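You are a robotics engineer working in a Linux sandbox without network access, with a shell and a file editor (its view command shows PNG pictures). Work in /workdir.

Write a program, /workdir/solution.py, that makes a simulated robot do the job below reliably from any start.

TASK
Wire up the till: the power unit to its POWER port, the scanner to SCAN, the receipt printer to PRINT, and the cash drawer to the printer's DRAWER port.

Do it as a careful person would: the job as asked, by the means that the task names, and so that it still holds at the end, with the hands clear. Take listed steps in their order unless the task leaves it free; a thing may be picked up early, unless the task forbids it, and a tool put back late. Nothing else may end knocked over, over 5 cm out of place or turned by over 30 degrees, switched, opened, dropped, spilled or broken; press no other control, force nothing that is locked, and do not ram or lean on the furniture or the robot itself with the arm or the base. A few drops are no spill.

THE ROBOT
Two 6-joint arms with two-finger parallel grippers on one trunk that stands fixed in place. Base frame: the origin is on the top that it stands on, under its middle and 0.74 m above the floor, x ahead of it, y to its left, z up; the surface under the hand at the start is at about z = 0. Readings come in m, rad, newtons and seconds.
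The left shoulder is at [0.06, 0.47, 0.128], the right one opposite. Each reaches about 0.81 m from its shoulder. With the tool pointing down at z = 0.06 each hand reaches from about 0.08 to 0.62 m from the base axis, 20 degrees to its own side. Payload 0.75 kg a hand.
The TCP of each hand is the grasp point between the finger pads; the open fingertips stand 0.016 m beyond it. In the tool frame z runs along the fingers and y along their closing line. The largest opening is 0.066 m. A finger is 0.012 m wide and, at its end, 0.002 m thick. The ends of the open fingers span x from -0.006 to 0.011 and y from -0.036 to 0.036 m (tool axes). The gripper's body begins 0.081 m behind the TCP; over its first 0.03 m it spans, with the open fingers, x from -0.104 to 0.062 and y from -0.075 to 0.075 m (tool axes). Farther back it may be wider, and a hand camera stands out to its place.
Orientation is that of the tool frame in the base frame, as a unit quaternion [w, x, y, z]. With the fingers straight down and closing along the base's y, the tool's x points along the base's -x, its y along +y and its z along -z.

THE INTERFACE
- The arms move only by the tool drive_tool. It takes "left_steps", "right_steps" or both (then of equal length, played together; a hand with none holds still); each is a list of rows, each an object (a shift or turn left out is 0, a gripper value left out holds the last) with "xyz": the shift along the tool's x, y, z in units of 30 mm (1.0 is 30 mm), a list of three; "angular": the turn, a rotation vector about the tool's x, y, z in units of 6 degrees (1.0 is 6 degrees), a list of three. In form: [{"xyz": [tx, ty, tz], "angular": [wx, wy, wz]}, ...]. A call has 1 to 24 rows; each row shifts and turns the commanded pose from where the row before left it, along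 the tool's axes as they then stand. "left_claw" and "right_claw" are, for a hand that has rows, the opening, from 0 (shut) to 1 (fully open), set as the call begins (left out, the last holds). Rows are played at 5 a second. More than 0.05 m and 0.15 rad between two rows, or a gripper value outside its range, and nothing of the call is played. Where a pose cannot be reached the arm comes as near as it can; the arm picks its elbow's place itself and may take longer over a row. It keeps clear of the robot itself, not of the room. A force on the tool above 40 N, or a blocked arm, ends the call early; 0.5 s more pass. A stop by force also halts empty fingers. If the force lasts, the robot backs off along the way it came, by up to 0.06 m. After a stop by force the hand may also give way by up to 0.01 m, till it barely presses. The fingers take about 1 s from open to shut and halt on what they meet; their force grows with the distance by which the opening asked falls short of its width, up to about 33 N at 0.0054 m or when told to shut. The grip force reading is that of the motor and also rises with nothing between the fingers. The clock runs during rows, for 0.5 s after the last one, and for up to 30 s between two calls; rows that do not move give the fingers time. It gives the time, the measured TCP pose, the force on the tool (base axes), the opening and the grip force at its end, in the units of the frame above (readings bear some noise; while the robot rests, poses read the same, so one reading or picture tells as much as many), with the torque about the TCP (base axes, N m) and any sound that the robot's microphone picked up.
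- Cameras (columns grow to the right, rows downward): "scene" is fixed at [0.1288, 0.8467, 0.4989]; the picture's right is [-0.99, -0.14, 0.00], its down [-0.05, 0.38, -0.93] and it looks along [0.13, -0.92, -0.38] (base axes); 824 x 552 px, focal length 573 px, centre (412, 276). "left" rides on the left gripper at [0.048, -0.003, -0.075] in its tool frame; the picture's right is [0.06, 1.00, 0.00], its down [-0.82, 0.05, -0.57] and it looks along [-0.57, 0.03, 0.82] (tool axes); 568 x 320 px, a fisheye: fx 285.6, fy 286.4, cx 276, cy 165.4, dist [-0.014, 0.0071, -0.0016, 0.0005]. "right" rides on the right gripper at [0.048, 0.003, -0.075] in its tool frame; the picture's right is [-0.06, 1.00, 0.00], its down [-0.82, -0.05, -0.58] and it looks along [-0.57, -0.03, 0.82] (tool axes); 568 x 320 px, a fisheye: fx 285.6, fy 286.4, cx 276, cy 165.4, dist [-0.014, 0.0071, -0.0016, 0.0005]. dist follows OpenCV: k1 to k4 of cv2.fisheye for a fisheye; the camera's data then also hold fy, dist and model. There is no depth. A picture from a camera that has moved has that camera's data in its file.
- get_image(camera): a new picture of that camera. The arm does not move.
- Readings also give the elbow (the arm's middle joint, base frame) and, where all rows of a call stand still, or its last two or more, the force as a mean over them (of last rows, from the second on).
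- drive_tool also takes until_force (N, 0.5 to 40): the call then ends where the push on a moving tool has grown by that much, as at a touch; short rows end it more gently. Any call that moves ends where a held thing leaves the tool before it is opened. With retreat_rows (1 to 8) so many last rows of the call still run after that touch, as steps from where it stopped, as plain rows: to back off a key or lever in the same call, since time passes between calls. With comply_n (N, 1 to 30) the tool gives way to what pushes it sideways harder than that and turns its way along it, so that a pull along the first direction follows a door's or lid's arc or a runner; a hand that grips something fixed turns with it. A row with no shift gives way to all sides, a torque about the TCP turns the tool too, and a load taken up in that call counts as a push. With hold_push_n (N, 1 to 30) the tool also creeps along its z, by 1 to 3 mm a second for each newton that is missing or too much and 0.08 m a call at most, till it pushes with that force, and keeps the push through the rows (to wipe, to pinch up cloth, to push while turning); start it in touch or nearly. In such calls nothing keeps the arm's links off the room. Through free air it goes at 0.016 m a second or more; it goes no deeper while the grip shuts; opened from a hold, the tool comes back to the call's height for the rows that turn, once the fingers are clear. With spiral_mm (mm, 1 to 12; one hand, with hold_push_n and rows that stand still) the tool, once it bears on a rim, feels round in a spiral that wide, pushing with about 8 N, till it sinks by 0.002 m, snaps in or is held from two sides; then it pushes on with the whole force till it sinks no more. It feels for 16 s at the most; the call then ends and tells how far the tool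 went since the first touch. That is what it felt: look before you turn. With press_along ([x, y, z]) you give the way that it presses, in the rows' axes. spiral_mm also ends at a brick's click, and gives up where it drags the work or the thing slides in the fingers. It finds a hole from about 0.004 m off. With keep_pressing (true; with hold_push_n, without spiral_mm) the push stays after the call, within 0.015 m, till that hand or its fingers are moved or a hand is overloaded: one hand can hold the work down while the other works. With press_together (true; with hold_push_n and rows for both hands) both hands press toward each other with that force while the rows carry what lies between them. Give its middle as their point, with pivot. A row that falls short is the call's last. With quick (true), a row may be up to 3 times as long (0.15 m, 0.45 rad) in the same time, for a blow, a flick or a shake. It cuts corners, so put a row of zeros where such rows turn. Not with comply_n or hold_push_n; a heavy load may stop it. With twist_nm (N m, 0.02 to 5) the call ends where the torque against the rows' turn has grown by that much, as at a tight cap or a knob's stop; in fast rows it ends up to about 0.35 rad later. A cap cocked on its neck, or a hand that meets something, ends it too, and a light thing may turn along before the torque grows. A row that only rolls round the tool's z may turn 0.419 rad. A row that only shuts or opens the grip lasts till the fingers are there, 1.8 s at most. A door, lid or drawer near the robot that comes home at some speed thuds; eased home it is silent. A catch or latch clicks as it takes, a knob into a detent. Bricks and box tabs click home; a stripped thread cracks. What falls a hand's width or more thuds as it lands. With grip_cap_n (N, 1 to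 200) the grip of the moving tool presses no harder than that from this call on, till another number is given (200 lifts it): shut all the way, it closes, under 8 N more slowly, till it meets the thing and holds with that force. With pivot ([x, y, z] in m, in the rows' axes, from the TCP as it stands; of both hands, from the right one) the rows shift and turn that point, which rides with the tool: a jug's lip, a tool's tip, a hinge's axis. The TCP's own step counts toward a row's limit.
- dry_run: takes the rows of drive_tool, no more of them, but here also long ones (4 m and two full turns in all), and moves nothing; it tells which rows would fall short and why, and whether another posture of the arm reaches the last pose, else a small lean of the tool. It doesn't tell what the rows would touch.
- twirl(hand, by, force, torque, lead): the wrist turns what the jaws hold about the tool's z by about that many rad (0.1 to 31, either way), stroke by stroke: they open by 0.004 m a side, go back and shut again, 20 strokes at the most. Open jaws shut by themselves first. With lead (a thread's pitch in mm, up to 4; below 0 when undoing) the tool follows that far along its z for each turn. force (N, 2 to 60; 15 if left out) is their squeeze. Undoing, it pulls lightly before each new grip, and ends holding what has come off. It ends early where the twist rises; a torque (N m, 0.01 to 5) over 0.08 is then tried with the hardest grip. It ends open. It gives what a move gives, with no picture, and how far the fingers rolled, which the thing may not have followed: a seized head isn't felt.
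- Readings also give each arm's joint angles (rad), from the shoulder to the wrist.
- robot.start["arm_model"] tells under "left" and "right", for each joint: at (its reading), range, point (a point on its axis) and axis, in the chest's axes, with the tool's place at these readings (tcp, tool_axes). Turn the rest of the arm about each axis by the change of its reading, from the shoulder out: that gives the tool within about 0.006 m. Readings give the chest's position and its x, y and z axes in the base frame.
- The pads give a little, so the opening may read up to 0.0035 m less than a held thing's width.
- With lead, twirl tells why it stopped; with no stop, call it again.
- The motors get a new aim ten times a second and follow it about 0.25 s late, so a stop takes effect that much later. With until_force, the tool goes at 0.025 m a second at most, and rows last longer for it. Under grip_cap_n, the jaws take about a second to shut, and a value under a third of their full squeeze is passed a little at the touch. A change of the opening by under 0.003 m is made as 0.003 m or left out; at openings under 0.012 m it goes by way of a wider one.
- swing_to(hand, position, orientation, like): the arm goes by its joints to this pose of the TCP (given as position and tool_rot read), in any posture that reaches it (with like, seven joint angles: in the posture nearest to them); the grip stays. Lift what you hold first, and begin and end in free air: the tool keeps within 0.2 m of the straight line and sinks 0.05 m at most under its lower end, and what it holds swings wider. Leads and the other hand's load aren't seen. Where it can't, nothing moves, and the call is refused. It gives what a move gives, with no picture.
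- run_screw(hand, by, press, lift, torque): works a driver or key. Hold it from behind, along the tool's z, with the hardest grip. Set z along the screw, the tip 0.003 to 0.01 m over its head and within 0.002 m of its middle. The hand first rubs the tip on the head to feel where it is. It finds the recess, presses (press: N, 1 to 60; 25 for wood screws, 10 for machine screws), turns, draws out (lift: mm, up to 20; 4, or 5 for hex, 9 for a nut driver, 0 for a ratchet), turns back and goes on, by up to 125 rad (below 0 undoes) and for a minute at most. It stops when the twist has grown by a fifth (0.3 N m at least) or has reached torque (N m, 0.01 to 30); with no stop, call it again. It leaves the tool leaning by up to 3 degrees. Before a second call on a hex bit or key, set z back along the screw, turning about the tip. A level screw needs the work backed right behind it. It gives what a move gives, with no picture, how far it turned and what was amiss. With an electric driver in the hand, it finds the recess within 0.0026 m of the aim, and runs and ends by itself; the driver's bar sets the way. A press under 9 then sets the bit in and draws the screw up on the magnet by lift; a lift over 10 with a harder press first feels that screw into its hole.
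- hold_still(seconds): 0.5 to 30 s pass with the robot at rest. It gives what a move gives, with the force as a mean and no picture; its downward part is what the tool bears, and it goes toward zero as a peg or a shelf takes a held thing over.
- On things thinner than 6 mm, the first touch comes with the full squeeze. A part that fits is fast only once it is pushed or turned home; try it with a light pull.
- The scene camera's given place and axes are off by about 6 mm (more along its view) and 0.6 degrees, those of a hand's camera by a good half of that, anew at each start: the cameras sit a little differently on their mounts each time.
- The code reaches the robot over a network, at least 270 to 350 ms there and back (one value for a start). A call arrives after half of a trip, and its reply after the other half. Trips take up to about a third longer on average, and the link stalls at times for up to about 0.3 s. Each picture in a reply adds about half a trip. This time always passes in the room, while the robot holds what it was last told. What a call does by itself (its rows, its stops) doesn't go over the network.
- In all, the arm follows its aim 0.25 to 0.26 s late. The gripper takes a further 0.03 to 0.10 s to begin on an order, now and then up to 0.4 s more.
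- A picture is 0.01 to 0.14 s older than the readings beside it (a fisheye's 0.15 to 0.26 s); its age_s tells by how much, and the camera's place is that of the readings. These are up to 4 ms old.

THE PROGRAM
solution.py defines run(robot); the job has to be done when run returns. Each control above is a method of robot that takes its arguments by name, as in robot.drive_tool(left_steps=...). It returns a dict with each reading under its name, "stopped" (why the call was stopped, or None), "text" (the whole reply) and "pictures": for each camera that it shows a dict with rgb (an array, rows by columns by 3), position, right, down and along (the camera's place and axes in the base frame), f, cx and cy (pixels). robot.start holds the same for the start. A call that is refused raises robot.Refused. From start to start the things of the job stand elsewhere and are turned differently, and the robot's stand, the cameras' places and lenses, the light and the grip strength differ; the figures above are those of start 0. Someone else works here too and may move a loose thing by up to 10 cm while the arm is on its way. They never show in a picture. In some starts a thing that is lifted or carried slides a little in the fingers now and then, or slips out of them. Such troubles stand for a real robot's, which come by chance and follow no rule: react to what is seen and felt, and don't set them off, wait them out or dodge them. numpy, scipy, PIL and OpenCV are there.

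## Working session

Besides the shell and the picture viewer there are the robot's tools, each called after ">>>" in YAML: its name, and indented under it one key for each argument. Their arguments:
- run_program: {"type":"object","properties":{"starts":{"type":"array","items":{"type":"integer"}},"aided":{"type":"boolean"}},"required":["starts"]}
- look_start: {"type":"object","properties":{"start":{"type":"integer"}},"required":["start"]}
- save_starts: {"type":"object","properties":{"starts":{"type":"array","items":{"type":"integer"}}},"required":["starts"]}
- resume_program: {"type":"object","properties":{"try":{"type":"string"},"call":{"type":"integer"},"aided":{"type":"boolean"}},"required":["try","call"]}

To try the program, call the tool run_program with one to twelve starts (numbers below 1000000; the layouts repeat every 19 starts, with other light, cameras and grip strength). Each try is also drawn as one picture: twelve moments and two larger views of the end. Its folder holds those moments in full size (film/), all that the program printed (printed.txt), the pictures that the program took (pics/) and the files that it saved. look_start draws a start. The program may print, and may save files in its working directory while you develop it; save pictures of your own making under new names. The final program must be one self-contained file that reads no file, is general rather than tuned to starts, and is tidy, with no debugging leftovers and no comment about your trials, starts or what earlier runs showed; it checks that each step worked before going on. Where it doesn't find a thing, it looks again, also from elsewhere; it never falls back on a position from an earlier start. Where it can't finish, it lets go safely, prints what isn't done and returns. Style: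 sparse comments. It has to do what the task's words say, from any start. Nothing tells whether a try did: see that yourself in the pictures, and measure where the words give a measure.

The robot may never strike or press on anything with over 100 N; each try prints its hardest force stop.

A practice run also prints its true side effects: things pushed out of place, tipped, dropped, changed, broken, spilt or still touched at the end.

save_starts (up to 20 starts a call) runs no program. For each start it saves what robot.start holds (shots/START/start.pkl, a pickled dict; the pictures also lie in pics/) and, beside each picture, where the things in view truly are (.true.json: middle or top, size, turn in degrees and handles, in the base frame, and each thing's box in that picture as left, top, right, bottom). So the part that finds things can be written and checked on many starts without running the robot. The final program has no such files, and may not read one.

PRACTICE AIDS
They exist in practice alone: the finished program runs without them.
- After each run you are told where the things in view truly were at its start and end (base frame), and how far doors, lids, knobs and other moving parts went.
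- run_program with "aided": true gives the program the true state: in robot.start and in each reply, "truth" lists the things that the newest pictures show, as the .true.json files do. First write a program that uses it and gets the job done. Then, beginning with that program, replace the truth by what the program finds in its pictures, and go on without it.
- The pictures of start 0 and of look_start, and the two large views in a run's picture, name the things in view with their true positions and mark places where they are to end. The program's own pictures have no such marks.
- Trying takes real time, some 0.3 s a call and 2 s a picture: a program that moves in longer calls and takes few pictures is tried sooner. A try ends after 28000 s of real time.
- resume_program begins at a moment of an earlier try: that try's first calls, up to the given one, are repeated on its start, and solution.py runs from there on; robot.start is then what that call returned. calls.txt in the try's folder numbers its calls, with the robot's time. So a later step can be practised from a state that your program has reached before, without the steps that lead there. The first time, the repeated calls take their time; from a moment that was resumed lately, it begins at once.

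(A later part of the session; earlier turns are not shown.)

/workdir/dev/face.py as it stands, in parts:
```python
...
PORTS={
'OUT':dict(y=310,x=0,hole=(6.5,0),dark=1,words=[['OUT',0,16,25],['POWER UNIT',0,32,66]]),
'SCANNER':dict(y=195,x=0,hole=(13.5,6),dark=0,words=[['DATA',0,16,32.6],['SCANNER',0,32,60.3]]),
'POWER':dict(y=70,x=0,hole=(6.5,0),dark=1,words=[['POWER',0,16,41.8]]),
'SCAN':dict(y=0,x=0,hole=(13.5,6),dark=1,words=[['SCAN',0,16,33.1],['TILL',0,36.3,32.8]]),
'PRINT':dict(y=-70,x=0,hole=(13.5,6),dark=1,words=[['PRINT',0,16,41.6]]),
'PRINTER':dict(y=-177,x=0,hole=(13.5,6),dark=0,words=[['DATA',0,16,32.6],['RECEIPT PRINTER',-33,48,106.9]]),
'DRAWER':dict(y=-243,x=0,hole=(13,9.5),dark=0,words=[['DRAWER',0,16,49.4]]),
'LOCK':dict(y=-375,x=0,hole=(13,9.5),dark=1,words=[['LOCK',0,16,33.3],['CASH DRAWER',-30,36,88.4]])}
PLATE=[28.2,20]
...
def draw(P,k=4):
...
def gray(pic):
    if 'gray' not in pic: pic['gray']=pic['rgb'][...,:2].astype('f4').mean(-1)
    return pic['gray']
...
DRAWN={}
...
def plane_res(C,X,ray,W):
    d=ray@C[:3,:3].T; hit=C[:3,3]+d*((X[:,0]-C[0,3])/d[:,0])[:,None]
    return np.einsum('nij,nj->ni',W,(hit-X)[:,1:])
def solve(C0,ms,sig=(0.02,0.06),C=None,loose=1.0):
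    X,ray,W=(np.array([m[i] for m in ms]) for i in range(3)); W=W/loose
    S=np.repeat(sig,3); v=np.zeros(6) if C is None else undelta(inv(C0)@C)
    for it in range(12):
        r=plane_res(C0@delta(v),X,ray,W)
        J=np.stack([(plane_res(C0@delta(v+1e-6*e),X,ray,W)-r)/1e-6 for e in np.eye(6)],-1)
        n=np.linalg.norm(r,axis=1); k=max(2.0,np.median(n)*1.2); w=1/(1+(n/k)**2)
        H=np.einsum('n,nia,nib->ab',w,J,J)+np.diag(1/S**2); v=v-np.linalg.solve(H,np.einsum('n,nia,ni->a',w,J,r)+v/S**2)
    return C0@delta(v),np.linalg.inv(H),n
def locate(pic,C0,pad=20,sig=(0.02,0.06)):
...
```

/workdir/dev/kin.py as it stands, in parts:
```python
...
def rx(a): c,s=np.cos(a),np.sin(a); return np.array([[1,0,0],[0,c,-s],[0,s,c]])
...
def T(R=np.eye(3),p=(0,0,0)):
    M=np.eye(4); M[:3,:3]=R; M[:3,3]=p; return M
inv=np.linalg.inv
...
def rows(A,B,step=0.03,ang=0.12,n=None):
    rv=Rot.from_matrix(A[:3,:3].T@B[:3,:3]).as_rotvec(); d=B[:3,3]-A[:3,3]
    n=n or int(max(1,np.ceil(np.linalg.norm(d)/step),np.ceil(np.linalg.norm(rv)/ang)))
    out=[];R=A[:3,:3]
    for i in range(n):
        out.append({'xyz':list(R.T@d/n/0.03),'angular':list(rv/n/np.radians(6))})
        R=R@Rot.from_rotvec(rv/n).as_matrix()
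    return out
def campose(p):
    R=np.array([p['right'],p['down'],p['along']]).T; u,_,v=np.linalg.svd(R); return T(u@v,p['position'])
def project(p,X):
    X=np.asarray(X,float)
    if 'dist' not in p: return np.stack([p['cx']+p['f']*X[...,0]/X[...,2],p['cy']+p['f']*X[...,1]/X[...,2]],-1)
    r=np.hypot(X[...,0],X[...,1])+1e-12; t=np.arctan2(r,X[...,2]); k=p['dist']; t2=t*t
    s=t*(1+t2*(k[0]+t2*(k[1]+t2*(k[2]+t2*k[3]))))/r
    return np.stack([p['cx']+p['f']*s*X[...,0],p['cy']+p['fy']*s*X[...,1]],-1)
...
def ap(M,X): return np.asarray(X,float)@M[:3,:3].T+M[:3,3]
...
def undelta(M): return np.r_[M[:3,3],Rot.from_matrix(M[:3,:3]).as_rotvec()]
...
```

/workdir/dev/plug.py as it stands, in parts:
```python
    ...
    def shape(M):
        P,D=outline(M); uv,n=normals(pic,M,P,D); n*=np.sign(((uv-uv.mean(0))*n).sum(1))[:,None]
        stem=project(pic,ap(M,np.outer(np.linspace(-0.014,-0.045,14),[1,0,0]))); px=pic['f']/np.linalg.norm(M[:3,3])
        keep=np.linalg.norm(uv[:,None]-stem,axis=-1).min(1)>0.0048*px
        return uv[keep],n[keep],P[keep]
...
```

View /workdir/view/a.jpg

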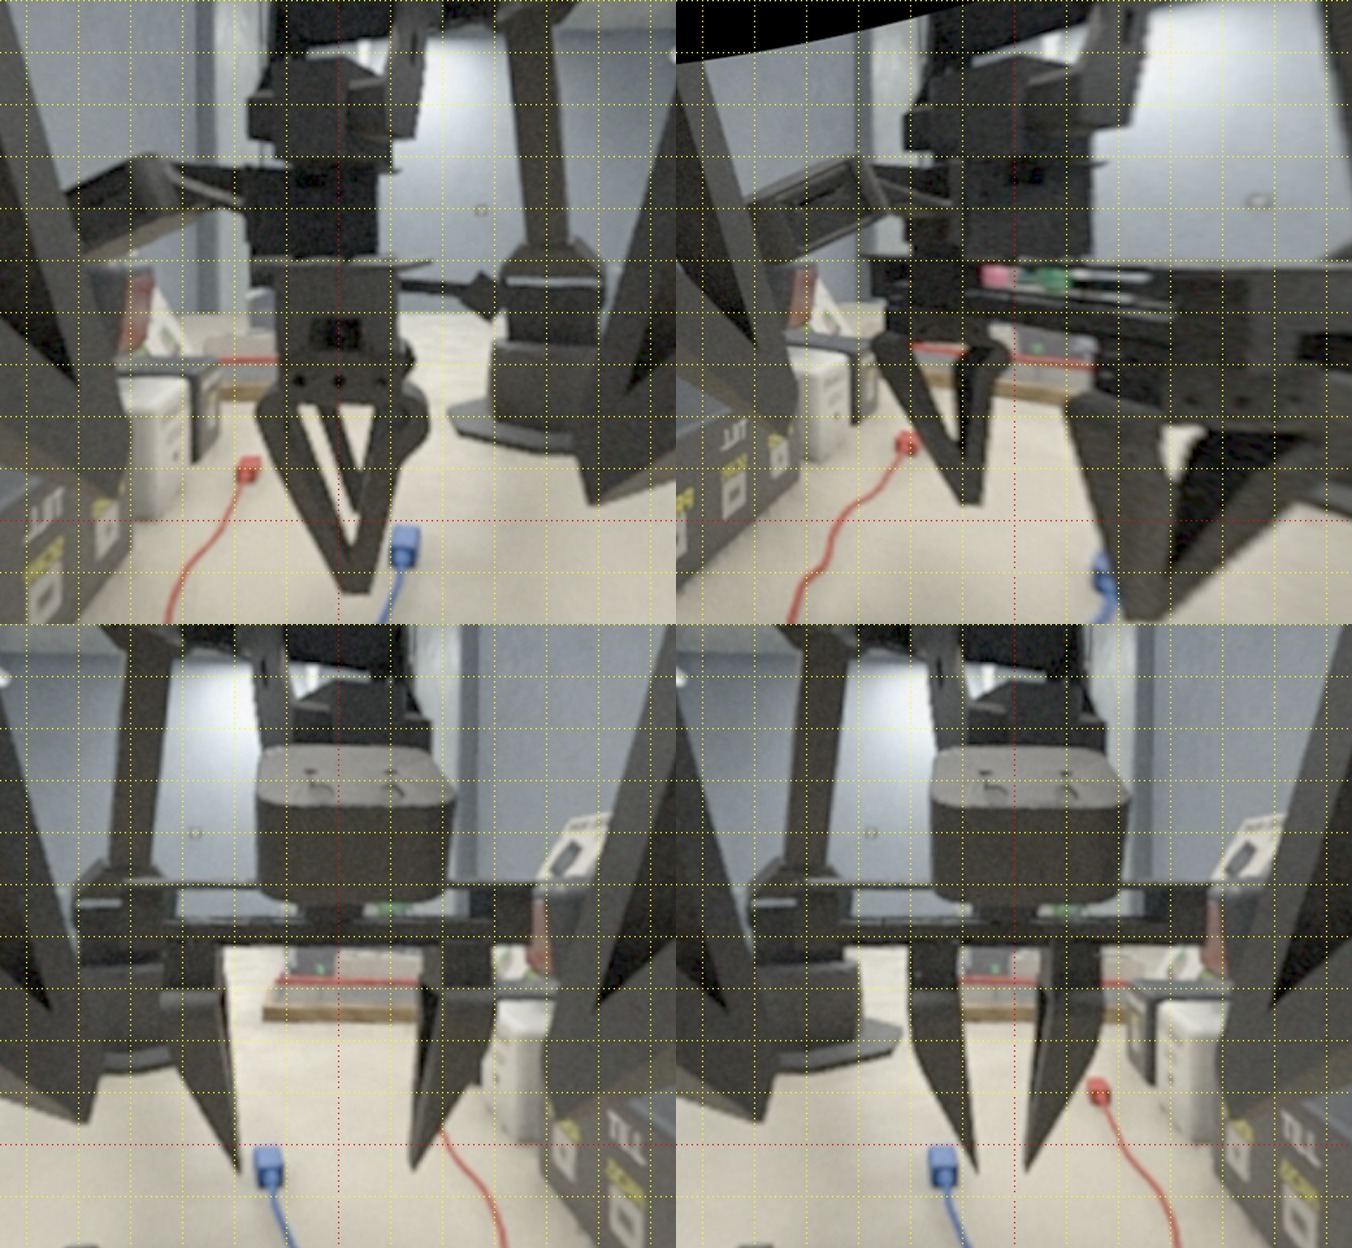

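```bash
cd /workdir; cat > dev/glob_.py <<'E'
from face import *
def search(pic,C,keep=4):
    """C: camera in base. Returns candidates of the camera in the row frame."""
    d=0.345-C[0,3]; ys=C[1,3]+np.arange(0.3,-0.3,-0.001); zs=np.arange(0.15,-0.09,-0.001)
    Y,Z=np.meshgrid(ys,zs); uv=project(pic,ap(inv(C),np.stack([np.full_like(Y,0.345),Y,Z],-1))).astype('f4')
    flat=cv2.GaussianBlur(cv2.remap(gray(pic),uv[...,0],uv[...,1],cv2.INTER_LINEAR),(0,0),0.7)
    tpl={}
    for n,P in PORTS.items():
        if n not in DRAWN: DRAWN[n]=draw(P)
        tpl[n]=cv2.GaussianBlur(cv2.resize(DRAWN[n][0],None,fx=0.5,fy=0.5,interpolation=cv2.INTER_AREA),(0,0),1.2)[BOX[2]-23:BOX[2]+13,BOX[0]-26:BOX[0]+26]
    out=[]; foot=np.array([300,(0.15-C[2,3])*1000])
    for s in np.exp(np.arange(np.log((0.255-C[0,3])/d),np.log((0.45-C[0,3])/d),0.05)):
        for a in np.radians((-6,-3,0,3,6)):
            A=s*np.array([[np.cos(a),np.sin(a)],[-np.sin(a),np.cos(a)]])
            im=cv2.warpAffine(flat,np.c_[A,np.array([300,(0.09-C[2,3])*1000])-A@foot],(600,120))
            vote=np.zeros((85,1400),'f4')
            for n,t in tpl.items():
                m=np.clip(np.nan_to_num(cv2.matchTemplate(im,t,cv2.TM_CCOEFF_NORMED))-0.55,0,0.45)**2
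                k=400+PORTS[n]['y']; vote[:,k:k+m.shape[1]]+=cv2.dilate(m,np.ones((5,7)))
            y0=C[1,3]+0.3-(np.arange(1400)-400+26)/1000; vote[:,(y0<-0.1)|(y0>0.2)]=0
            r,c=np.unravel_index(vote.argmax(),vote.shape)
            out.append((vote[r,c],T(rx(-a)@C[:3,:3],(-s*d,C[1,3]-y0[c],C[2,3]-(0.09-(r+23)/1000))),s,a))
    out.sort(key=lambda o:-o[0]); return out[:keep]
def find(pic,C):
    best=None
    for v,C0,s,a in search(pic,C):
        r=locate(pic,C0,8,sig=(0.03,0.07))
        if r and (best is None or np.sum(r[3]<3)>np.sum(best[3]<3)): best=r
    return best
if __name__=='__main__':
    import time; np.set_printoptions(suppress=True,precision=1,linewidth=170)
    for run in ('004_start0','004_start18'):
        D=pickle.load(open(f'runs/{run}/log.pkl','rb'))
        for l in [l for l in D['log'] if l['tag']=='face'][::3]:
            pic=l['pic']; C=campose(pic); t=time.time(); c=search(pic,C); t1=time.time(); r=find(pic,C)
            print(l['cam'],1000*C[:3,3],[(round(float(x[0]),2),round(x[2],2),round(np.degrees(x[3]))) for x in c[:2]],r and (len(r[2]),int(np.sum(r[3]<3)),1000*(C[:3,3]-r[0][:3,3]),np.degrees(undelta(inv(C)@r[0])[3:])),round(t1-t,1),round(time.time()-t1,1))
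E
python3 dev/glob_.py
```

```text
left [163.  365.1 105.5] [(0.2, np.float64(0.51), -6), (0.2, np.float64(0.51), 6)] None 0.9 0.9
left [161.4 270.1 104.5] [(0.21, np.float64(0.88), -6), (0.2, np.float64(0.93), -6)] None 0.8 0.8
left [160.  141.4 104.2] [(0.31, np.float64(1.14), 0), (0.3, np.float64(1.2), 0)] (25, 25, array([378.6,  76.4,  30.2]), array([-0.2,  1. , -1.7])) 0.8 1.3
left [162.6  71.2 104.3] [(0.41, np.float64(1.19), 3), (0.41, np.float64(1.19), 0)] (34, 34, array([378.1,  76.1,  29.4]), array([ 0.1,  0.9, -1.6])) 0.9 1.4
left [162.3   0.9 102.6] [(0.35, np.float64(0.51), 3), (0.3, np.float64(1.19), 0)] (26, 26, array([378.5,  75. ,  28.8]), array([ 0.2,  0.7, -1.6])) 0.9 1.4
right [ 208.9 -325.9  197.2] [(0.28, np.float64(1.24), 0), (0.2, np.float64(0.59), 3)] (33, 30, array([387.1,  73.2,  33. ]), array([-1.8, -0.4,  0.8])) 1.3 1.4
right [ 163.6 -171.   107.7] [(0.31, np.float64(0.5), 6), (0.31, np.float64(0.53), 6)] None 0.9 1.0
right [163.9 -47.4 107.2] [(0.22, np.float64(1.24), 0), (0.22, np.float64(1.3), 0)] (27, 24, array([390. ,  71.9,  34. ]), array([-0.6,  0.7,  1.2])) 0.8 1.2
right [163.2  21.6 107.1] [(0.31, np.float64(1.24), 0), (0.31, np.float64(1.24), -3)] (30, 28, array([388.7,  71.8,  30.7]), array([0.1, 0.6, 1.2])) 0.8 1.3
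left [162.9 364.4 103.9] [(0.25, np.float64(0.51), 3), (0.23, np.float64(1.18), 3)] (27, 27, array([387.3,  74.8,  26.4]), array([ 0.6,  1.8, -2.5])) 0.9 1.1
left [161.7 269.6 101.9] [(0.2, np.float64(0.84), -6), (0.2, np.float64(0.51), -6)] None 0.9 0.9
left [163.2 138.5 104. ] [(0.23, np.float64(0.83), 0), (0.22, np.float64(0.79), 6)] None 0.8 0.9
left [162.9  68.8 103.4] [(0.4, np.float64(0.51), 6), (0.27, np.float64(1.24), 3)] (30, 29, array([387.1,  75.3,  25.4]), array([ 1.2,  2. , -2.4])) 0.8 1.3
left [162.6  -1.4 103.7] [(0.23, np.float64(1.25), 3), (0.22, np.float64(1.25), 0)] (25, 23, array([387.8,  74.7,  26.5]), array([ 1. ,  1.9, -2.4])) 0.9 1.2
right [ 213.1 -327.   192.1] [(0.4, np.float64(0.52), 6), (0.24, np.float64(1.35), 0)] (33, 27, array([390. ,  66.2,  28.7]), array([-1.4,  2.3,  0.1])) 1.4 1.5
right [ 165.6 -169.8  103.8] [(0.31, np.float64(0.5), 3), (0.21, np.float64(1.35), -3)] (32, 31, array([395.9,  64.5,  33.4]), array([0.6, 3.5, 0.4])) 0.9 1.3
right [166.  -50.4 102.4] [(0.31, np.float64(0.52), 6), (0.2, np.float64(1.35), 0)] (24, 23, array([396.4,  64. ,  34.8]), array([0. , 3.4, 0.5])) 0.9 1.0
right [165.8  20.  101.5] [(0.4, np.float64(0.52), 6), (0.28, np.float64(1.29), 0)] (25, 24, array([395.3,  64.5,  30.2]), array([0.8, 3.3, 0.5])) 0.8 1.2
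```

```bash
cd /workdir; cat > dev/glob_.py <<'E'
from face import *
def band(im,a=0.9,b=2.5): return cv2.GaussianBlur(im,(0,0),a)-cv2.GaussianBlur(im,(0,0),b)
def search(pic,C,keep=4):
    """C: camera in base. Returns candidates of the camera in the row frame."""
    d=0.345-C[0,3]; ys=C[1,3]+np.arange(0.3,-0.3,-0.001); zs=np.arange(0.17,-0.09,-0.001)
    Y,Z=np.meshgrid(ys,zs); uv=project(pic,ap(inv(C),np.stack([np.full_like(Y,0.345),Y,Z],-1))).astype('f4')
    flat=cv2.remap(gray(pic),uv[...,0],uv[...,1],cv2.INTER_LINEAR)
    parts=[]
    for n,P in PORTS.items():
        if n not in DRAWN: DRAWN[n]=draw(P)
        t=band(cv2.resize(DRAWN[n][0],None,fx=0.5,fy=0.5,interpolation=cv2.INTER_AREA))
        for y,z,a,b in [(w[1],w[2],min(w[3]/2+3,26),7) for w in P['words']]+[(0,0,17,12)]*P['dark']:
            y,z,a=round(y),round(z),round(a); parts.append((t[BOX[2]-z-b:BOX[2]-z+b,BOX[0]-y-a:BOX[0]-y+a],P['y']+y+a,z+b))
    out=[]; foot=np.array([300,(0.17-C[2,3])*1000])
    y0=C[1,3]+0.3-(np.arange(1400)-400)/1000
    for s in np.exp(np.arange(np.log((0.255-C[0,3])/d),np.log((0.45-C[0,3])/d),0.05)):
        for a in np.radians((-6,-3,0,3,6)):
            A=s*np.array([[np.cos(a),np.sin(a)],[-np.sin(a),np.cos(a)]])
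            im=band(cv2.warpAffine(flat,np.c_[A,np.array([300,(0.12-C[2,3])*1000])-A@foot],(600,150)))
            vote=np.zeros((220,1400),'f4')
            for t,y,z in parts:
                m=np.clip(np.nan_to_num(cv2.matchTemplate(im,t,cv2.TM_CCOEFF_NORMED))-0.45,0,0.55)**2
                vote[z:z+m.shape[0],400+y:400+y+m.shape[1]]+=cv2.dilate(m,np.ones((5,7)))
            vote[:,(y0<-0.1)|(y0>0.2)]=0
            r,c=np.unravel_index(vote.argmax(),vote.shape)
            out.append((vote[r,c],T(rx(-a)@C[:3,:3],(-s*d,C[1,3]-y0[c],C[2,3]-(0.12-r/1000))),s,a))
    out.sort(key=lambda o:-o[0]); return out[:keep]
def find(pic,C):
    best=None
    for v,C0,s,a in search(pic,C):
        r=locate(pic,C0,8,sig=(0.03,0.07))
        if r and (best is None or np.sum(r[3]<3)>np.sum(best[3]<3)): best=r
    return best
if __name__=='__main__':
    import time; np.set_printoptions(suppress=True,precision=1,linewidth=170)
    for run in ('004_start0','004_start18'):
        D=pickle.load(open(f'runs/{run}/log.pkl','rb'))
        for l in [l for l in D['log'] if l['tag']=='face'][::3]:
            pic=l['pic']; C=campose(pic); t=time.time(); c=search(pic,C); t1=time.time(); r=find(pic,C)
            print(l['cam'],' '.join('%.2f/%.2f/%d'%(x[0],x[2],np.degrees(x[3])) for x in c),r and (len(r[2]),int(np.sum(r[3]<3)),(1000*(C[:3,3]-r[0][:3,3])).round().tolist()),round(t1-t,1))
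E
python3 dev/glob_.py
```

```text
left 0.62/1.18/0 0.60/1.18/3 0.46/1.24/0 0.45/1.12/0 (26, 23, [379.0, 75.0, 33.0]) 2.5
left 0.45/0.56/-3 0.41/1.19/0 0.39/0.69/6 0.38/1.19/3 (19, 15, [378.0, 75.0, 29.0]) 2.8
left 1.04/1.14/0 1.02/1.14/3 0.98/1.20/3 0.98/1.20/0 (25, 25, [379.0, 76.0, 30.0]) 2.6
left 1.37/1.19/0 1.31/1.19/3 0.99/1.13/0 0.96/1.25/3 (34, 34, [378.0, 76.0, 29.0]) 2.8
left 1.05/1.19/3 1.03/1.19/0 0.82/1.25/3 0.79/1.25/0 (26, 26, [378.0, 75.0, 29.0]) 2.8
right 0.56/1.24/0 0.53/0.68/-6 0.46/1.24/-3 0.44/0.62/-6 (33, 30, [387.0, 73.0, 33.0]) 4.1
right 0.61/0.50/0 0.61/0.50/6 0.61/0.53/6 0.61/0.65/6 None 2.9
right 0.63/0.58/-6 0.61/0.79/-6 0.61/0.50/-3 0.61/0.50/6 None 2.6
right 1.03/1.24/0 1.00/1.24/-3 0.77/1.18/-3 0.76/1.18/0 (30, 28, [389.0, 72.0, 31.0]) 2.8
left 0.64/1.24/3 0.55/1.24/0 0.52/1.18/3 0.45/1.31/3 (27, 27, [387.0, 75.0, 26.0]) 3.0
left 0.52/1.19/3 0.52/0.72/6 0.35/1.25/3 0.33/1.25/0 (21, 18, [387.0, 75.0, 26.0]) 2.7
left 0.73/1.24/3 0.67/1.24/0 0.61/0.53/-6 0.61/0.72/6 (22, 22, [388.0, 76.0, 29.0]) 2.6
left 1.13/1.24/3 0.91/1.24/0 0.89/1.31/3 0.85/1.18/3 (30, 29, [387.0, 75.0, 25.0]) 2.7
left 1.04/1.25/3 0.95/1.25/0 0.84/1.31/3 0.75/1.31/0 (25, 23, [388.0, 75.0, 27.0]) 3.0
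right 0.66/0.78/-3 0.61/1.17/6 0.58/1.35/0 0.57/0.78/-6 (33, 27, [390.0, 66.0, 29.0]) 4.0
right 0.61/0.52/0 0.61/0.55/0 0.61/0.58/-6 0.61/0.61/-6 None 2.8
right 0.61/1.29/0 0.61/0.50/-3 0.61/0.50/0 0.61/0.50/3 (25, 23, [396.0, 64.0, 34.0]) 2.7
right 1.07/1.29/0 0.95/1.29/-3 0.87/0.71/-3 0.83/1.35/0 (25, 24, [395.0, 65.0, 30.0]) 3.0
```

```bash
cd /workdir; mkdir -p src; cat > src/a_geom.py <<'E'
"""Wires up the till with two arms, guided by the hand cameras. Lengths in m unless marked."""
import functools
import itertools

import cv2
import numpy as np
from numpy.linalg import inv, norm
from scipy.spatial.transform import Rotation

# ---------------------------------------------------------------- geometry


def rot(axis, angle):
    c, s = np.cos(angle), np.sin(angle)
    i, j = (axis + 1) % 3, (axis + 2) % 3
    R = np.eye(3)
    R[i, i], R[i, j], R[j, i], R[j, j] = c, -s, s, c
    return R


def frame(R=np.eye(3), p=(0, 0, 0)):
    M = np.eye(4)
    M[:3, :3], M[:3, 3] = R, p
    return M


def shift(x=0.0, y=0.0, z=0.0):
    return frame(p=(x, y, z))


def apply(M, points):
    return np.asarray(points, float) @ M[:3, :3].T + M[:3, 3]


def from_vector(v):
    return frame(cv2.Rodrigues(np.array(v[3:6], float))[0], v[:3])


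def to_vector(M):
    return np.r_[M[:3, 3], Rotation.from_matrix(M[:3, :3]).as_rotvec()]


def tool_pose(x, y, z, yaw=0.0, tilt=0.0, lean=0.0):
    """Fingers down, then tilted towards the heading `yaw` and leant about it (degrees)."""
    R = rot(2, np.radians(yaw)) @ rot(0, np.radians(lean)) @ rot(1, -np.radians(tilt))
    return frame(R @ np.diag([-1.0, 1, -1]), (x, y, z))


def tool_numbers(M):
    yaw, lean, tilt = Rotation.from_matrix(M[:3, :3] @ np.diag([-1.0, 1, -1])).as_euler('ZXY', degrees=True)
    return np.r_[M[:3, 3], yaw, -tilt, lean]


def heading(M):
    return np.degrees(np.arctan2(M[1, 0], M[0, 0]))


def wrap(degrees):
    return (degrees + 180) % 360 - 180


def jacobian(f, v, step=1e-6):
    r = f(v)
    return r, np.stack([(f(v + step * e) - r) / step for e in np.eye(len(v))], -1)


# ---------------------------------------------------------------- pictures


def camera_pose(pic):
    u, _, v = np.linalg.svd(np.array([pic['right'], pic['down'], pic['along']]).T)
    return frame(u @ v, pic['position'])


def project(pic, X):
    r = np.hypot(X[..., 0], X[..., 1]) + 1e-12
    t = np.arctan2(r, X[..., 2])
    k, t2 = pic['dist'], t * t
    s = t * (1 + t2 * (k[0] + t2 * (k[1] + t2 * (k[2] + t2 * k[3])))) / r
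    return np.stack([pic['cx'] + pic['f'] * s * X[..., 0], pic['cy'] + pic['fy'] * s * X[..., 1]], -1)


def sample(image, uv, how=cv2.INTER_LINEAR):
    uv = uv.astype('f4')
    return cv2.remap(image, uv[..., 0], uv[..., 1], how)


def blur(image, sigma):
    return cv2.GaussianBlur(image, (0, 0), sigma)


E
cat > src/b_face.py <<'E'
# ---------------------------------------------------------------- the devices' faces
# Row frame: origin at the SCAN port, x into the devices, y to the left, z up.


def arc(x, y, a, b, start, end):
    t = np.radians(np.linspace(start, end, 13))
    return list(zip(x + a * np.cos(t), y + b * np.sin(t)))


CAP = 688
GLYPHS = {
    ' ': (278, []),
    'A': (722, [[(75, 0), (345, CAP), (377, CAP), (647, 0)], [(190, 230), (532, 230)]]),
    'C': (722, [arc(378, 344, 265, 296, 32, 328)]),
    'D': (722, [[(140, 55), (140, 633)] + arc(340, 344, 268, 289, 90, -90) + [(140, 55)]]),
    'E': (667, [[(560, 633), (140, 633), (140, 55), (570, 55)], [(140, 350), (525, 350)]]),
    'H': (722, [[(140, 0), (140, CAP)], [(583, 0), (583, CAP)], [(140, 355), (583, 355)]]),
    'I': (278, [[(139, 0), (139, CAP)]]),
    'K': (722, [[(140, 0), (140, CAP)], [(590, CAP), (200, 300)], [(340, 390), (630, 0)]]),
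    'L': (611, [[(140, CAP), (140, 55), (520, 55)]]),
    'N': (722, [[(130, 0), (130, CAP), (170, CAP), (555, 0), (590, 0), (590, CAP)]]),
    'O': (778, [arc(389, 344, 275, 296, 0, 180) + arc(389, 344, 275, 296, 180, 360)]),
    'P': (667, [[(140, 0), (140, 633)] + arc(380, 465, 180, 168, 90, -90) + [(140, 297)]]),
    'R': (722, [[(140, 0), (140, 633)] + arc(410, 475, 185, 158, 90, -90) + [(140, 317)], [(400, 317), (610, 0)]]),
    'S': (667, [arc(333, 500, 205, 143, 15, 250) + arc(333, 195, 222, 150, 70, -165)]),
    'T': (611, [[(305, 0), (305, 633)], [(70, 633), (540, 633)]]),
    'U': (722, [[(132, CAP)] + arc(361, 270, 229, 222, 180, 360) + [(590, CAP)]]),
    'W': (944, [[(70, CAP), (255, 0), (472, CAP), (690, 0), (874, CAP)]]),
}

# In mm: place along the row, hole (height 0: round), dark housing, labels (text, y, z, width).
PORTS = {
    'OUT': (310, (6.5, 0), True, [('OUT', 0, 16, 25), ('POWER UNIT', 0, 32, 66)]),
    'SCANNER': (195, (13.5, 6), False, [('DATA', 0, 16, 32.6), ('SCANNER', 0, 32, 60.3)]),
    'POWER': (70, (6.5, 0), True, [('POWER', 0, 16, 41.8)]),
    'SCAN': (0, (13.5, 6), True, [('SCAN', 0, 16, 33.1), ('TILL', 0, 36.3, 32.8)]),
    'PRINT': (-70, (13.5, 6), True, [('PRINT', 0, 16, 41.6)]),
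    'PRINTER': (-177, (13.5, 6), False, [('DATA', 0, 16, 32.6), ('RECEIPT PRINTER', -33, 48, 106.9)]),
    'DRAWER': (-243, (13, 9.5), False, [('DRAWER', 0, 16, 49.4)]),
    'LOCK': (-375, (13, 9.5), True, [('LOCK', 0, 16, 33.3), ('CASH DRAWER', -30, 36, 88.4)]),
}
PORT_HEIGHT = 0.032
PLATE = (28.2, 20)
LEFT, RIGHT, TOP, BOTTOM, GRAIN = 55, -90, 60, -20, 0.5


@functools.lru_cache(None)
def drawing(port):
    """The expected look of the face round a port, and its cells (y, z, half width, half height)."""
    _, (width, height), dark, labels = PORTS[port]
    s = 4 / GRAIN
    image, cells = np.zeros((int((TOP - BOTTOM) * s), int((LEFT - RIGHT) * s)), 'u1'), []

    def pixel(y, z):
        return np.round(16 * (np.stack([LEFT - np.asarray(y), TOP - np.asarray(z)], -1) * s - 0.5)).astype('i4')

    def box(w, h, value):
        y, z = np.array([[1, 1, -1, -1], [1, -1, -1, 1]]) * [[w / 2 - 0.5 / s], [h / 2 - 0.5 / s]]
        cv2.fillConvexPoly(image, pixel(y, z), value, 8, 4)

    for text, y, z, w in labels:
        unit = w / sum(GLYPHS[c][0] for c in text)
        h, y, ink = CAP * unit, y + w / 2, np.zeros_like(image)
        for advance, strokes in map(GLYPHS.get, text):
            for stroke in map(np.array, strokes):
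                line = pixel(y - stroke[:, 0] * unit, z + stroke[:, 1] * unit - h / 2)
                cv2.polylines(ink, [line], False, 255, round(122 * unit * s), 8, 4)
            if strokes:
                cells.append((y - advance * unit / 2, z, max(advance * unit / 2 + 1, 4), h / 2 + 1.5))
            y -= advance * unit
        band = slice(round((TOP - z - h / 2) * s), round((TOP - z + h / 2) * s))
        image[band] |= ink[band]
    if dark:
        box(*PLATE, 255)
        cells += [(a * PLATE[0] / 2, b * (PLATE[1] / 2 - 1), 4.5, 4.5) for a in (1, -1) for b in (1, -1)]
        cells.append((0, PLATE[1] / 2, 6, 3.5))
    if height:
        box(width, height, 0 if dark else 255)
    else:
        cv2.circle(image, pixel(0, 0), int(16 * (width / 2 * s - 0.5)), 0 if dark else 255, -1, 8, 4)
    cells.append((0, 0, width / 2 + 3, (height or width) / 2 + 3))
    image = cv2.resize(image.astype('f4') / 255, None, fx=0.25, fy=0.25, interpolation=cv2.INTER_AREA)
    return (image if dark else 1 - image), cells


def head_on(pic, camera, x, ys, zs):
    """The picture as seen head-on in the upright plane at x, dithered so that no part is blank."""
    Y, Z = np.meshgrid(ys, zs)
    uv = project(pic, apply(inv(camera), np.stack([np.full_like(Y, x), Y, Z], -1)))
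    dither = np.random.default_rng(0).uniform(-0.5, 0.5, Y.shape).astype('f4')
    return sample(pic['gray'], uv, cv2.INTER_CUBIC) + dither


def correlate(image, pattern):
    return np.clip(np.nan_to_num(cv2.matchTemplate(image, pattern, cv2.TM_CCOEFF_NORMED)), -1, 1)


def match_cells(pic, camera, port, pad):
    """Finds a port's letters and corners within `pad` mm: (point, ray, weight matrix) for each."""
    origin = np.array([0, PORTS[port][0], 0]) / 1000
    seen = apply(inv(camera), origin)
    distance = norm(seen)
    if seen[2] < 0.41 * distance or distance > 0.42:
        return []
    pattern, cells = drawing(port)
    pixel = 1000 * distance / pic['f']
    pattern = blur(pattern, 0.9 * pixel / GRAIN / np.sqrt(max(-camera[0, 3] / distance, 0.3)))
    n, k = int(pad / GRAIN), int(2 / GRAIN)
    ys = LEFT - GRAIN * (np.arange(-n, pattern.shape[1] + n) + 0.5)
    zs = TOP - GRAIN * (np.arange(-n, pattern.shape[0] + n) + 0.5)
    image = head_on(pic, camera, 0, origin[1] + ys / 1000, zs / 1000)
    maps = []
    for y, z, a, b in cells:
        c0, c1, r0, r1 = (int(v / GRAIN) for v in (LEFT - y - a, LEFT - y + a, TOP - z - b, TOP - z + b))
        maps.append(correlate(image[r0:r1 + 2 * n, c0:c1 + 2 * n], pattern[r0:r1, c0:c1]))
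    votes = blur((np.clip(2 * np.array(maps) - 1, 0, 1) ** 2).sum(0), 1.0)
    if votes.max() < (1.6 if pad > 5 else 0.8):
        return []
    r0, c0 = np.maximum(np.array(np.unravel_index(votes.argmax(), votes.shape)) - k, 0)
    found = []
    for (y, z, _, _), scores in zip(cells, maps):
        w = scores[r0:r0 + 2 * k + 1, c0:c0 + 2 * k + 1]
        i, j = np.unravel_index(w.argmax(), w.shape)
        if w[i, j] < 0.78 or not (0 < i < w.shape[0] - 1 and 0 < j < w.shape[1] - 1):
            continue
        w = w[i - 1:i + 2, j - 1:j + 2]
        cross = (w[2, 0] + w[0, 2] - w[2, 2] - w[0, 0]) / 4
        curve = np.array([[2 * w[1, 1] - w[1, 2] - w[1, 0], cross], [cross, 2 * w[1, 1] - w[2, 1] - w[0, 1]]])
        if np.linalg.eigvalsh(curve)[0] < 1e-3:
            continue
        off = np.clip(inv(curve) @ [w[1, 2] - w[1, 0], w[2, 1] - w[0, 1]] / 2, -1, 1) + [c0 + j - n, r0 + i - n]
        point = origin + np.array([0, y, z]) / 1000
        ray = apply(inv(camera), point - np.r_[0, off] * GRAIN / 1000)
        spread = 0.02 * GRAIN ** 2 * (1.01 - w[1, 1]) * inv(curve) + (0.06 ** 2 + (0.12 * pixel) ** 2) * np.eye(2)
        found.append((point, ray, 1000 * np.linalg.cholesky(inv(spread)).T))
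    return found


def locate_camera(pic, guess, pad, sigma):
    """The camera's pose in the row frame: (pose, information from the picture, good cells) or None."""
    prior, v = np.repeat(sigma, 3) ** -2.0, np.zeros(6)
    for pad, slack in ((pad, 4), (4, 1), (2.5, 1)):
        found = [m for port in PORTS for m in match_cells(pic, guess @ from_vector(v), port, pad)]
        if len(found) < 4:
            return None
        points, rays, weights = map(np.array, zip(*found))

        def misses(v):
            camera = guess @ from_vector(v)
            d = rays @ camera[:3, :3].T
            hits = camera[:3, 3] - d * camera[0, 3] / d[:, :1]
            return np.einsum('nij,nj->ni', weights, (hits - points)[:, 1:]) / slack

        for _ in range(12):
            r, J = jacobian(misses, v)
            size = norm(r, axis=1)
            w = 1 / (1 + (size / max(2.0, 1.2 * np.median(size))) ** 2)
            information = np.einsum('n,nia,nib->ab', w, J, J)
            v = v - np.linalg.solve(information + np.diag(prior), np.einsum('n,nia,ni->a', w, J, r) + prior * v)
    return guess @ from_vector(v), information, int(np.sum(size < 3))


def search_till(pic, camera):
    """Like locate_camera, but knowing only the camera's rough pose in the base frame."""
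    def sharpen(image):
        return blur(image, 0.9) - blur(image, 2.5)

    parts = []
    for port in ('POWER', 'SCAN', 'PRINT'):
        pattern = sharpen(cv2.resize(drawing(port)[0], None, fx=GRAIN, fy=GRAIN, interpolation=cv2.INTER_AREA))
        for z, a, b in [(round(z), round(w / 2 + 3), 7) for _, _, z, w in PORTS[port][3]] + [(0, 17, 12)]:
            parts.append((pattern[TOP - z - b:TOP - z + b, LEFT - a:LEFT + a], 100 + PORTS[port][0] + a, z + b))
    (x, y, z), depth = camera[:3, 3], 0.25
    flat = head_on(pic, camera, x + depth, y + 0.3 - np.arange(600) / 1000, z + 0.1 - np.arange(600) / 1000)
    guesses = []
    for scale in np.exp(np.arange(*np.log([(0.25 - x) / depth, (0.47 - x) / depth]), 0.05)):
        for roll in np.radians((-6, -3, 0, 3, 6)):
            A = scale * rot(2, -roll)[:2, :2]
            image = sharpen(cv2.warpAffine(flat, np.c_[A, [300, 120 - 1000 * z] - A @ [300, 100]], (600, 150)))
            votes = np.zeros((200, 800), 'f4')
            for pattern, c, r in parts:
                m = np.maximum(correlate(image, pattern) - 0.45, 0) ** 2
                votes[r:r + m.shape[0], c:c + m.shape[1]] += cv2.dilate(m, np.ones((5, 7)))
            r, c = np.unravel_index(votes.argmax(), votes.shape)
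            place = (-scale * depth, (c - 400) / 1000, z - 0.12 + r / 1000)
            guesses.append((votes[r, c], frame(rot(0, -roll) @ camera[:3, :3], place)))
    guesses.sort(key=lambda g: -g[0])
    fits = [locate_camera(pic, guess, 8, (0.03, 0.07)) for _, guess in guesses[:4]]
    return max(filter(None, fits), key=lambda fit: fit[2], default=None)


E
cat > dev/t1.py <<'E'
import pickle,time
exec(open('src/a_geom.py').read()+open('src/b_face.py').read())
for run in ('004_start0','004_start18'):
    D=pickle.load(open(f'runs/{run}/log.pkl','rb'))
    for l in [l for l in D['log'] if l['tag']=='face'][::3]:
        pic=l['pic']; pic['gray']=pic['rgb'][...,:2].astype('f4').mean(-1); C=camera_pose(pic); t=time.time(); r=search_till(pic,C)
        print(l['cam'],C[1,3],r and (r[2],(1000*(C[:3,3]-r[0][:3,3])).round().tolist()),round(time.time()-t,1))
E
python3 dev/t1.py
```

```text
left 0.3651 None 1.5
left 0.2701 None 1.4
left 0.1414 (25, [379.0, 76.0, 30.0]) 1.7
left 0.0712 (34, [378.0, 76.0, 29.0]) 1.7
left 0.0009 (26, [378.0, 75.0, 29.0]) 1.7
right -0.3259 None 1.8
right -0.171 None 1.4
right -0.0474 None 1.5
right 0.0216 (28, [389.0, 72.0, 31.0]) 2.0
left 0.3644 None 1.6
left 0.2696 None 1.6
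left 0.1385 (21, [388.0, 73.0, 29.0]) 1.7
left 0.0688 (29, [387.0, 75.0, 25.0]) 2.0
left -0.0014 (23, [388.0, 75.0, 27.0]) 1.8
right -0.327 None 2.1
right -0.1698 None 1.5
right -0.0504 None 1.4
right 0.02 (24, [395.0, 64.0, 30.0]) 1.7
```

```bash
cd /workdir; cat > src/d_arm.py <<'E'
# ---------------------------------------------------------------- the arms
UPPER_ARM, FOREARM, HAND = np.array([0.05955, 0, 0.3]), 0.3, 0.1997
JOINT_LOW = np.array([-3.0, -1.75, 0.1, -2.95, 0.2, -2.95])
JOINT_HIGH = np.array([3.0, 1.18, 3.03, 2.95, 2.13, 2.95])
STIFFNESS = np.array([65, 250, 200, 70, 100, 50.0])
OPEN = 0.066

# Outline of the hand in tool axes (mm); the fingers' y is counted from their inner face.
FINGER = np.array([(-4, 2, 16), (8, 2, 16), (-11, 8, 0), (14, 8, 0), (-17, 14, -15), (20, 14, -15),
                   (-24, 20, -28), (26, 20, -28), (0, 22, -30), (-30, 26, -42), (32, 26, -42), (0, 27, -45),
                   (-22, 28, -60), (22, 28, -60)]) / 1000
PALM = np.array([(x, y, z) for y in range(-76, 77, 19) for x, z in ((-30, -100), (30, -100))]
                + [(x, y, -78) for y in range(-68, 69, 17) for x in (-20, 20)]
                + [(x, y, z) for y in (-22, 0, 22) for x, z in ((-112, -122), (-104, -108), (-95, -95), (-62, -110))]
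                + [(55, 0, -75), (63, 0, -87)]) / 1000


class Arm:
    """Kinematics of one arm, with what has been learnt of its errors."""

    def __init__(self, name, start):
        self.name = name
        self.side = 1 if name == 'right' else -1
        self.shoulder = np.array([0.06, -0.47 * self.side, 0.128])
        self.errors = np.zeros(12)
        self.aim = self.read_pose(start)
        self.mount = inv(self.aim) @ camera_pose(start['pictures'][name])
        self.opening = OPEN

    def read_pose(self, reply):
        R = Rotation.from_quat(np.roll(reply[self.name + '_tool_rot'], -1)).as_matrix()
        return frame(R, reply[self.name + '_position'])

    def links(self, q):
        upper = rot(2, self.side * q[0]) @ rot(1, q[1])
        fore = upper @ rot(1, q[2])
        elbow = self.shoulder + upper @ UPPER_ARM
        wrist = elbow + FOREARM * fore[:, 2]
        R = fore @ rot(2, self.side * q[3]) @ rot(1, q[4]) @ rot(2, self.side * q[5])
        return frame(R, wrist + HAND * R[:, 2]), wrist, elbow, self.shoulder + UPPER_ARM[2] * upper[:, 2]

    def forward(self, q):
        return self.links(q)[0]

    def inverse(self, M):
        w = M[:3, 3] - HAND * M[:3, 2] - self.shoulder
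        r, d, upper = np.hypot(w[0], w[1]), norm(w), norm(UPPER_ARM)
        cosine = (upper ** 2 + d ** 2 - FOREARM ** 2) / (2 * upper * d)
        if abs(cosine) > 1:
            return None
        azimuth, a = np.arctan2(w[1], w[0]), np.arctan2(r, w[2]) - np.arccos(cosine)
        lift = a - np.arctan2(UPPER_ARM[0], UPPER_ARM[2])
        fore = np.arctan2(r - upper * np.sin(a), w[2] - upper * np.cos(a))
        W = (rot(2, azimuth) @ rot(1, fore)).T @ M[:3, :3]
        return np.array([self.side * azimuth, lift, fore - lift, self.side * np.arctan2(W[1, 2], W[0, 2]),
                         np.arccos(np.clip(W[2, 2], -1, 1)), self.side * np.arctan2(W[2, 1], -W[2, 0])])

    def tool(self, q, errors=None):
        """Where the tool truly is at these joint readings."""
        return self.forward(q + (self.errors if errors is None else errors)[:6])

    def camera(self, q, errors=None):
        errors = self.errors if errors is None else errors
        return self.tool(q, errors) @ self.mount @ from_vector(errors[6:12])

    def joints_for(self, M):
        """The joint readings that truly put the tool at M, or None."""
        q = self.inverse(M)
        if q is not None:
            q = q - self.errors[:6]
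            if np.all(q > JOINT_LOW) and np.all(q < JOINT_HIGH):
                return q
        return None


E
cat > dev/log.py <<'E'
import pickle
class Log:
    """Wraps the robot and records everything."""
    def __init__(s,robot): s._r=robot; s.start=robot.start; s.Refused=robot.Refused; s.calls=[]; s.notes=[]
    def __getattr__(s,n):
        f=getattr(s._r,n)
        def g(**k):
            r=f(**k); c=dict(r)
            if 'pictures' in c: c['pictures']={a:dict(b) for a,b in c['pictures'].items()}
            s.calls.append((n,k,c)); return r
        return g
    def save(s):
        st={k:v for k,v in s.start.items()}
        pickle.dump(dict(start=st,calls=s.calls,notes=s.notes),open('log.pkl','wb'))
E
cat > solution.py <<'E'
import sys; sys.path.insert(0,'/workdir/dev')
from log import Log
for f in ('a_geom','b_face','d_arm'): exec(open(f'/workdir/src/{f}.py').read())
import kin
def run(robot):
    R=Log(robot)
    try: go(R)
    finally: R.save()
def go(R):
    arms={h:Arm(h,R.start) for h in ('left','right')}
    def move(h,*n,**k):
        a=arms[h]; q=a.joints_for(tool_pose(*n))
        if q is None: print('no',h,np.round(n,2)); return False
        M=a.forward(q); r=R.drive_tool(**{h+'_steps':kin.rows(a.aim,M,0.035,0.13)+[{'xyz':[0,0,0]}]},**k); a.aim=M
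        if r['stopped']:
            print(h,np.round(n,2),r['stopped']); a.aim=a.read_pose(r)
        return True
    def look(h):
        pic=R.get_image(camera=h)['pictures'][h]; pic['gray']=pic['rgb'][...,:2].astype('f4').mean(-1); return pic
    move('right',0.25,-0.33,0.3)
    for h,s in (('left',1),('right',-1)):
        a=arms[h]
        move(h,0.2,0.08+0.04*s,0.3,0,0); move(h,0.2,0.08+0.04*s,0.14,-10*s,25); pic=look(h); C=camera_pose(pic)
        fit=search_till(pic,C)
        if not fit: print(h,'not found'); move(h,0.25,0.35*s,0.3); continue
        x0,y0,z0=C[:3,3]-fit[0][:3,3]; print(h,fit[2],np.round([x0,y0,z0],3),np.degrees(to_vector(inv(C)@fit[0])[3:]).round(1))
        x0=min(x0,0.42)
        views=[(0.09,0,0.07,25,40,0),(0.09,-0.07,0.07,-25,25,10),(0.07,0.07,0.06,0,35,0),(0.09,0.195,0.07,20,35,-15),(0.07,0.31,0.06,0,35,0),(0.12,0.28,0.10,-30,20,0),(0.12,0.15,0.09,-65,25,0),(0.15,0.1,0.12,0,-10,0),(0.13,0.0,0.09,60,25,0)] if s==1 else \
              [(0.09,-0.02,0.07,25,40,0),(0.09,-0.07,0.07,-25,25,10),(0.07,-0.177,0.06,0,35,0),(0.09,-0.243,0.07,20,35,-15),(0.07,-0.375,0.06,0,35,0),(0.12,-0.33,0.10,-20,20,0),(0.12,-0.2,0.09,-65,25,0),(0.15,-0.2,0.12,0,-10,0),(0.13,-0.2,0.09,60,25,0)]
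        for dx,y,z,yaw,tilt,lean in views:
            if move(h,x0-dx-0.01,y0+y,z+0.01,yaw,tilt,lean): look(h)
        if s==1:
            move(h,0.22,0.2,0.2,60,20); look(h)
            move(h,0.25,0.4,0.3,0,0)
        else:
            move(h,0.22,-0.2,0.2,0,20); move(h,0.22,-0.3,0.15,-80,20); look(h)
E
```

```text
(no output)
```

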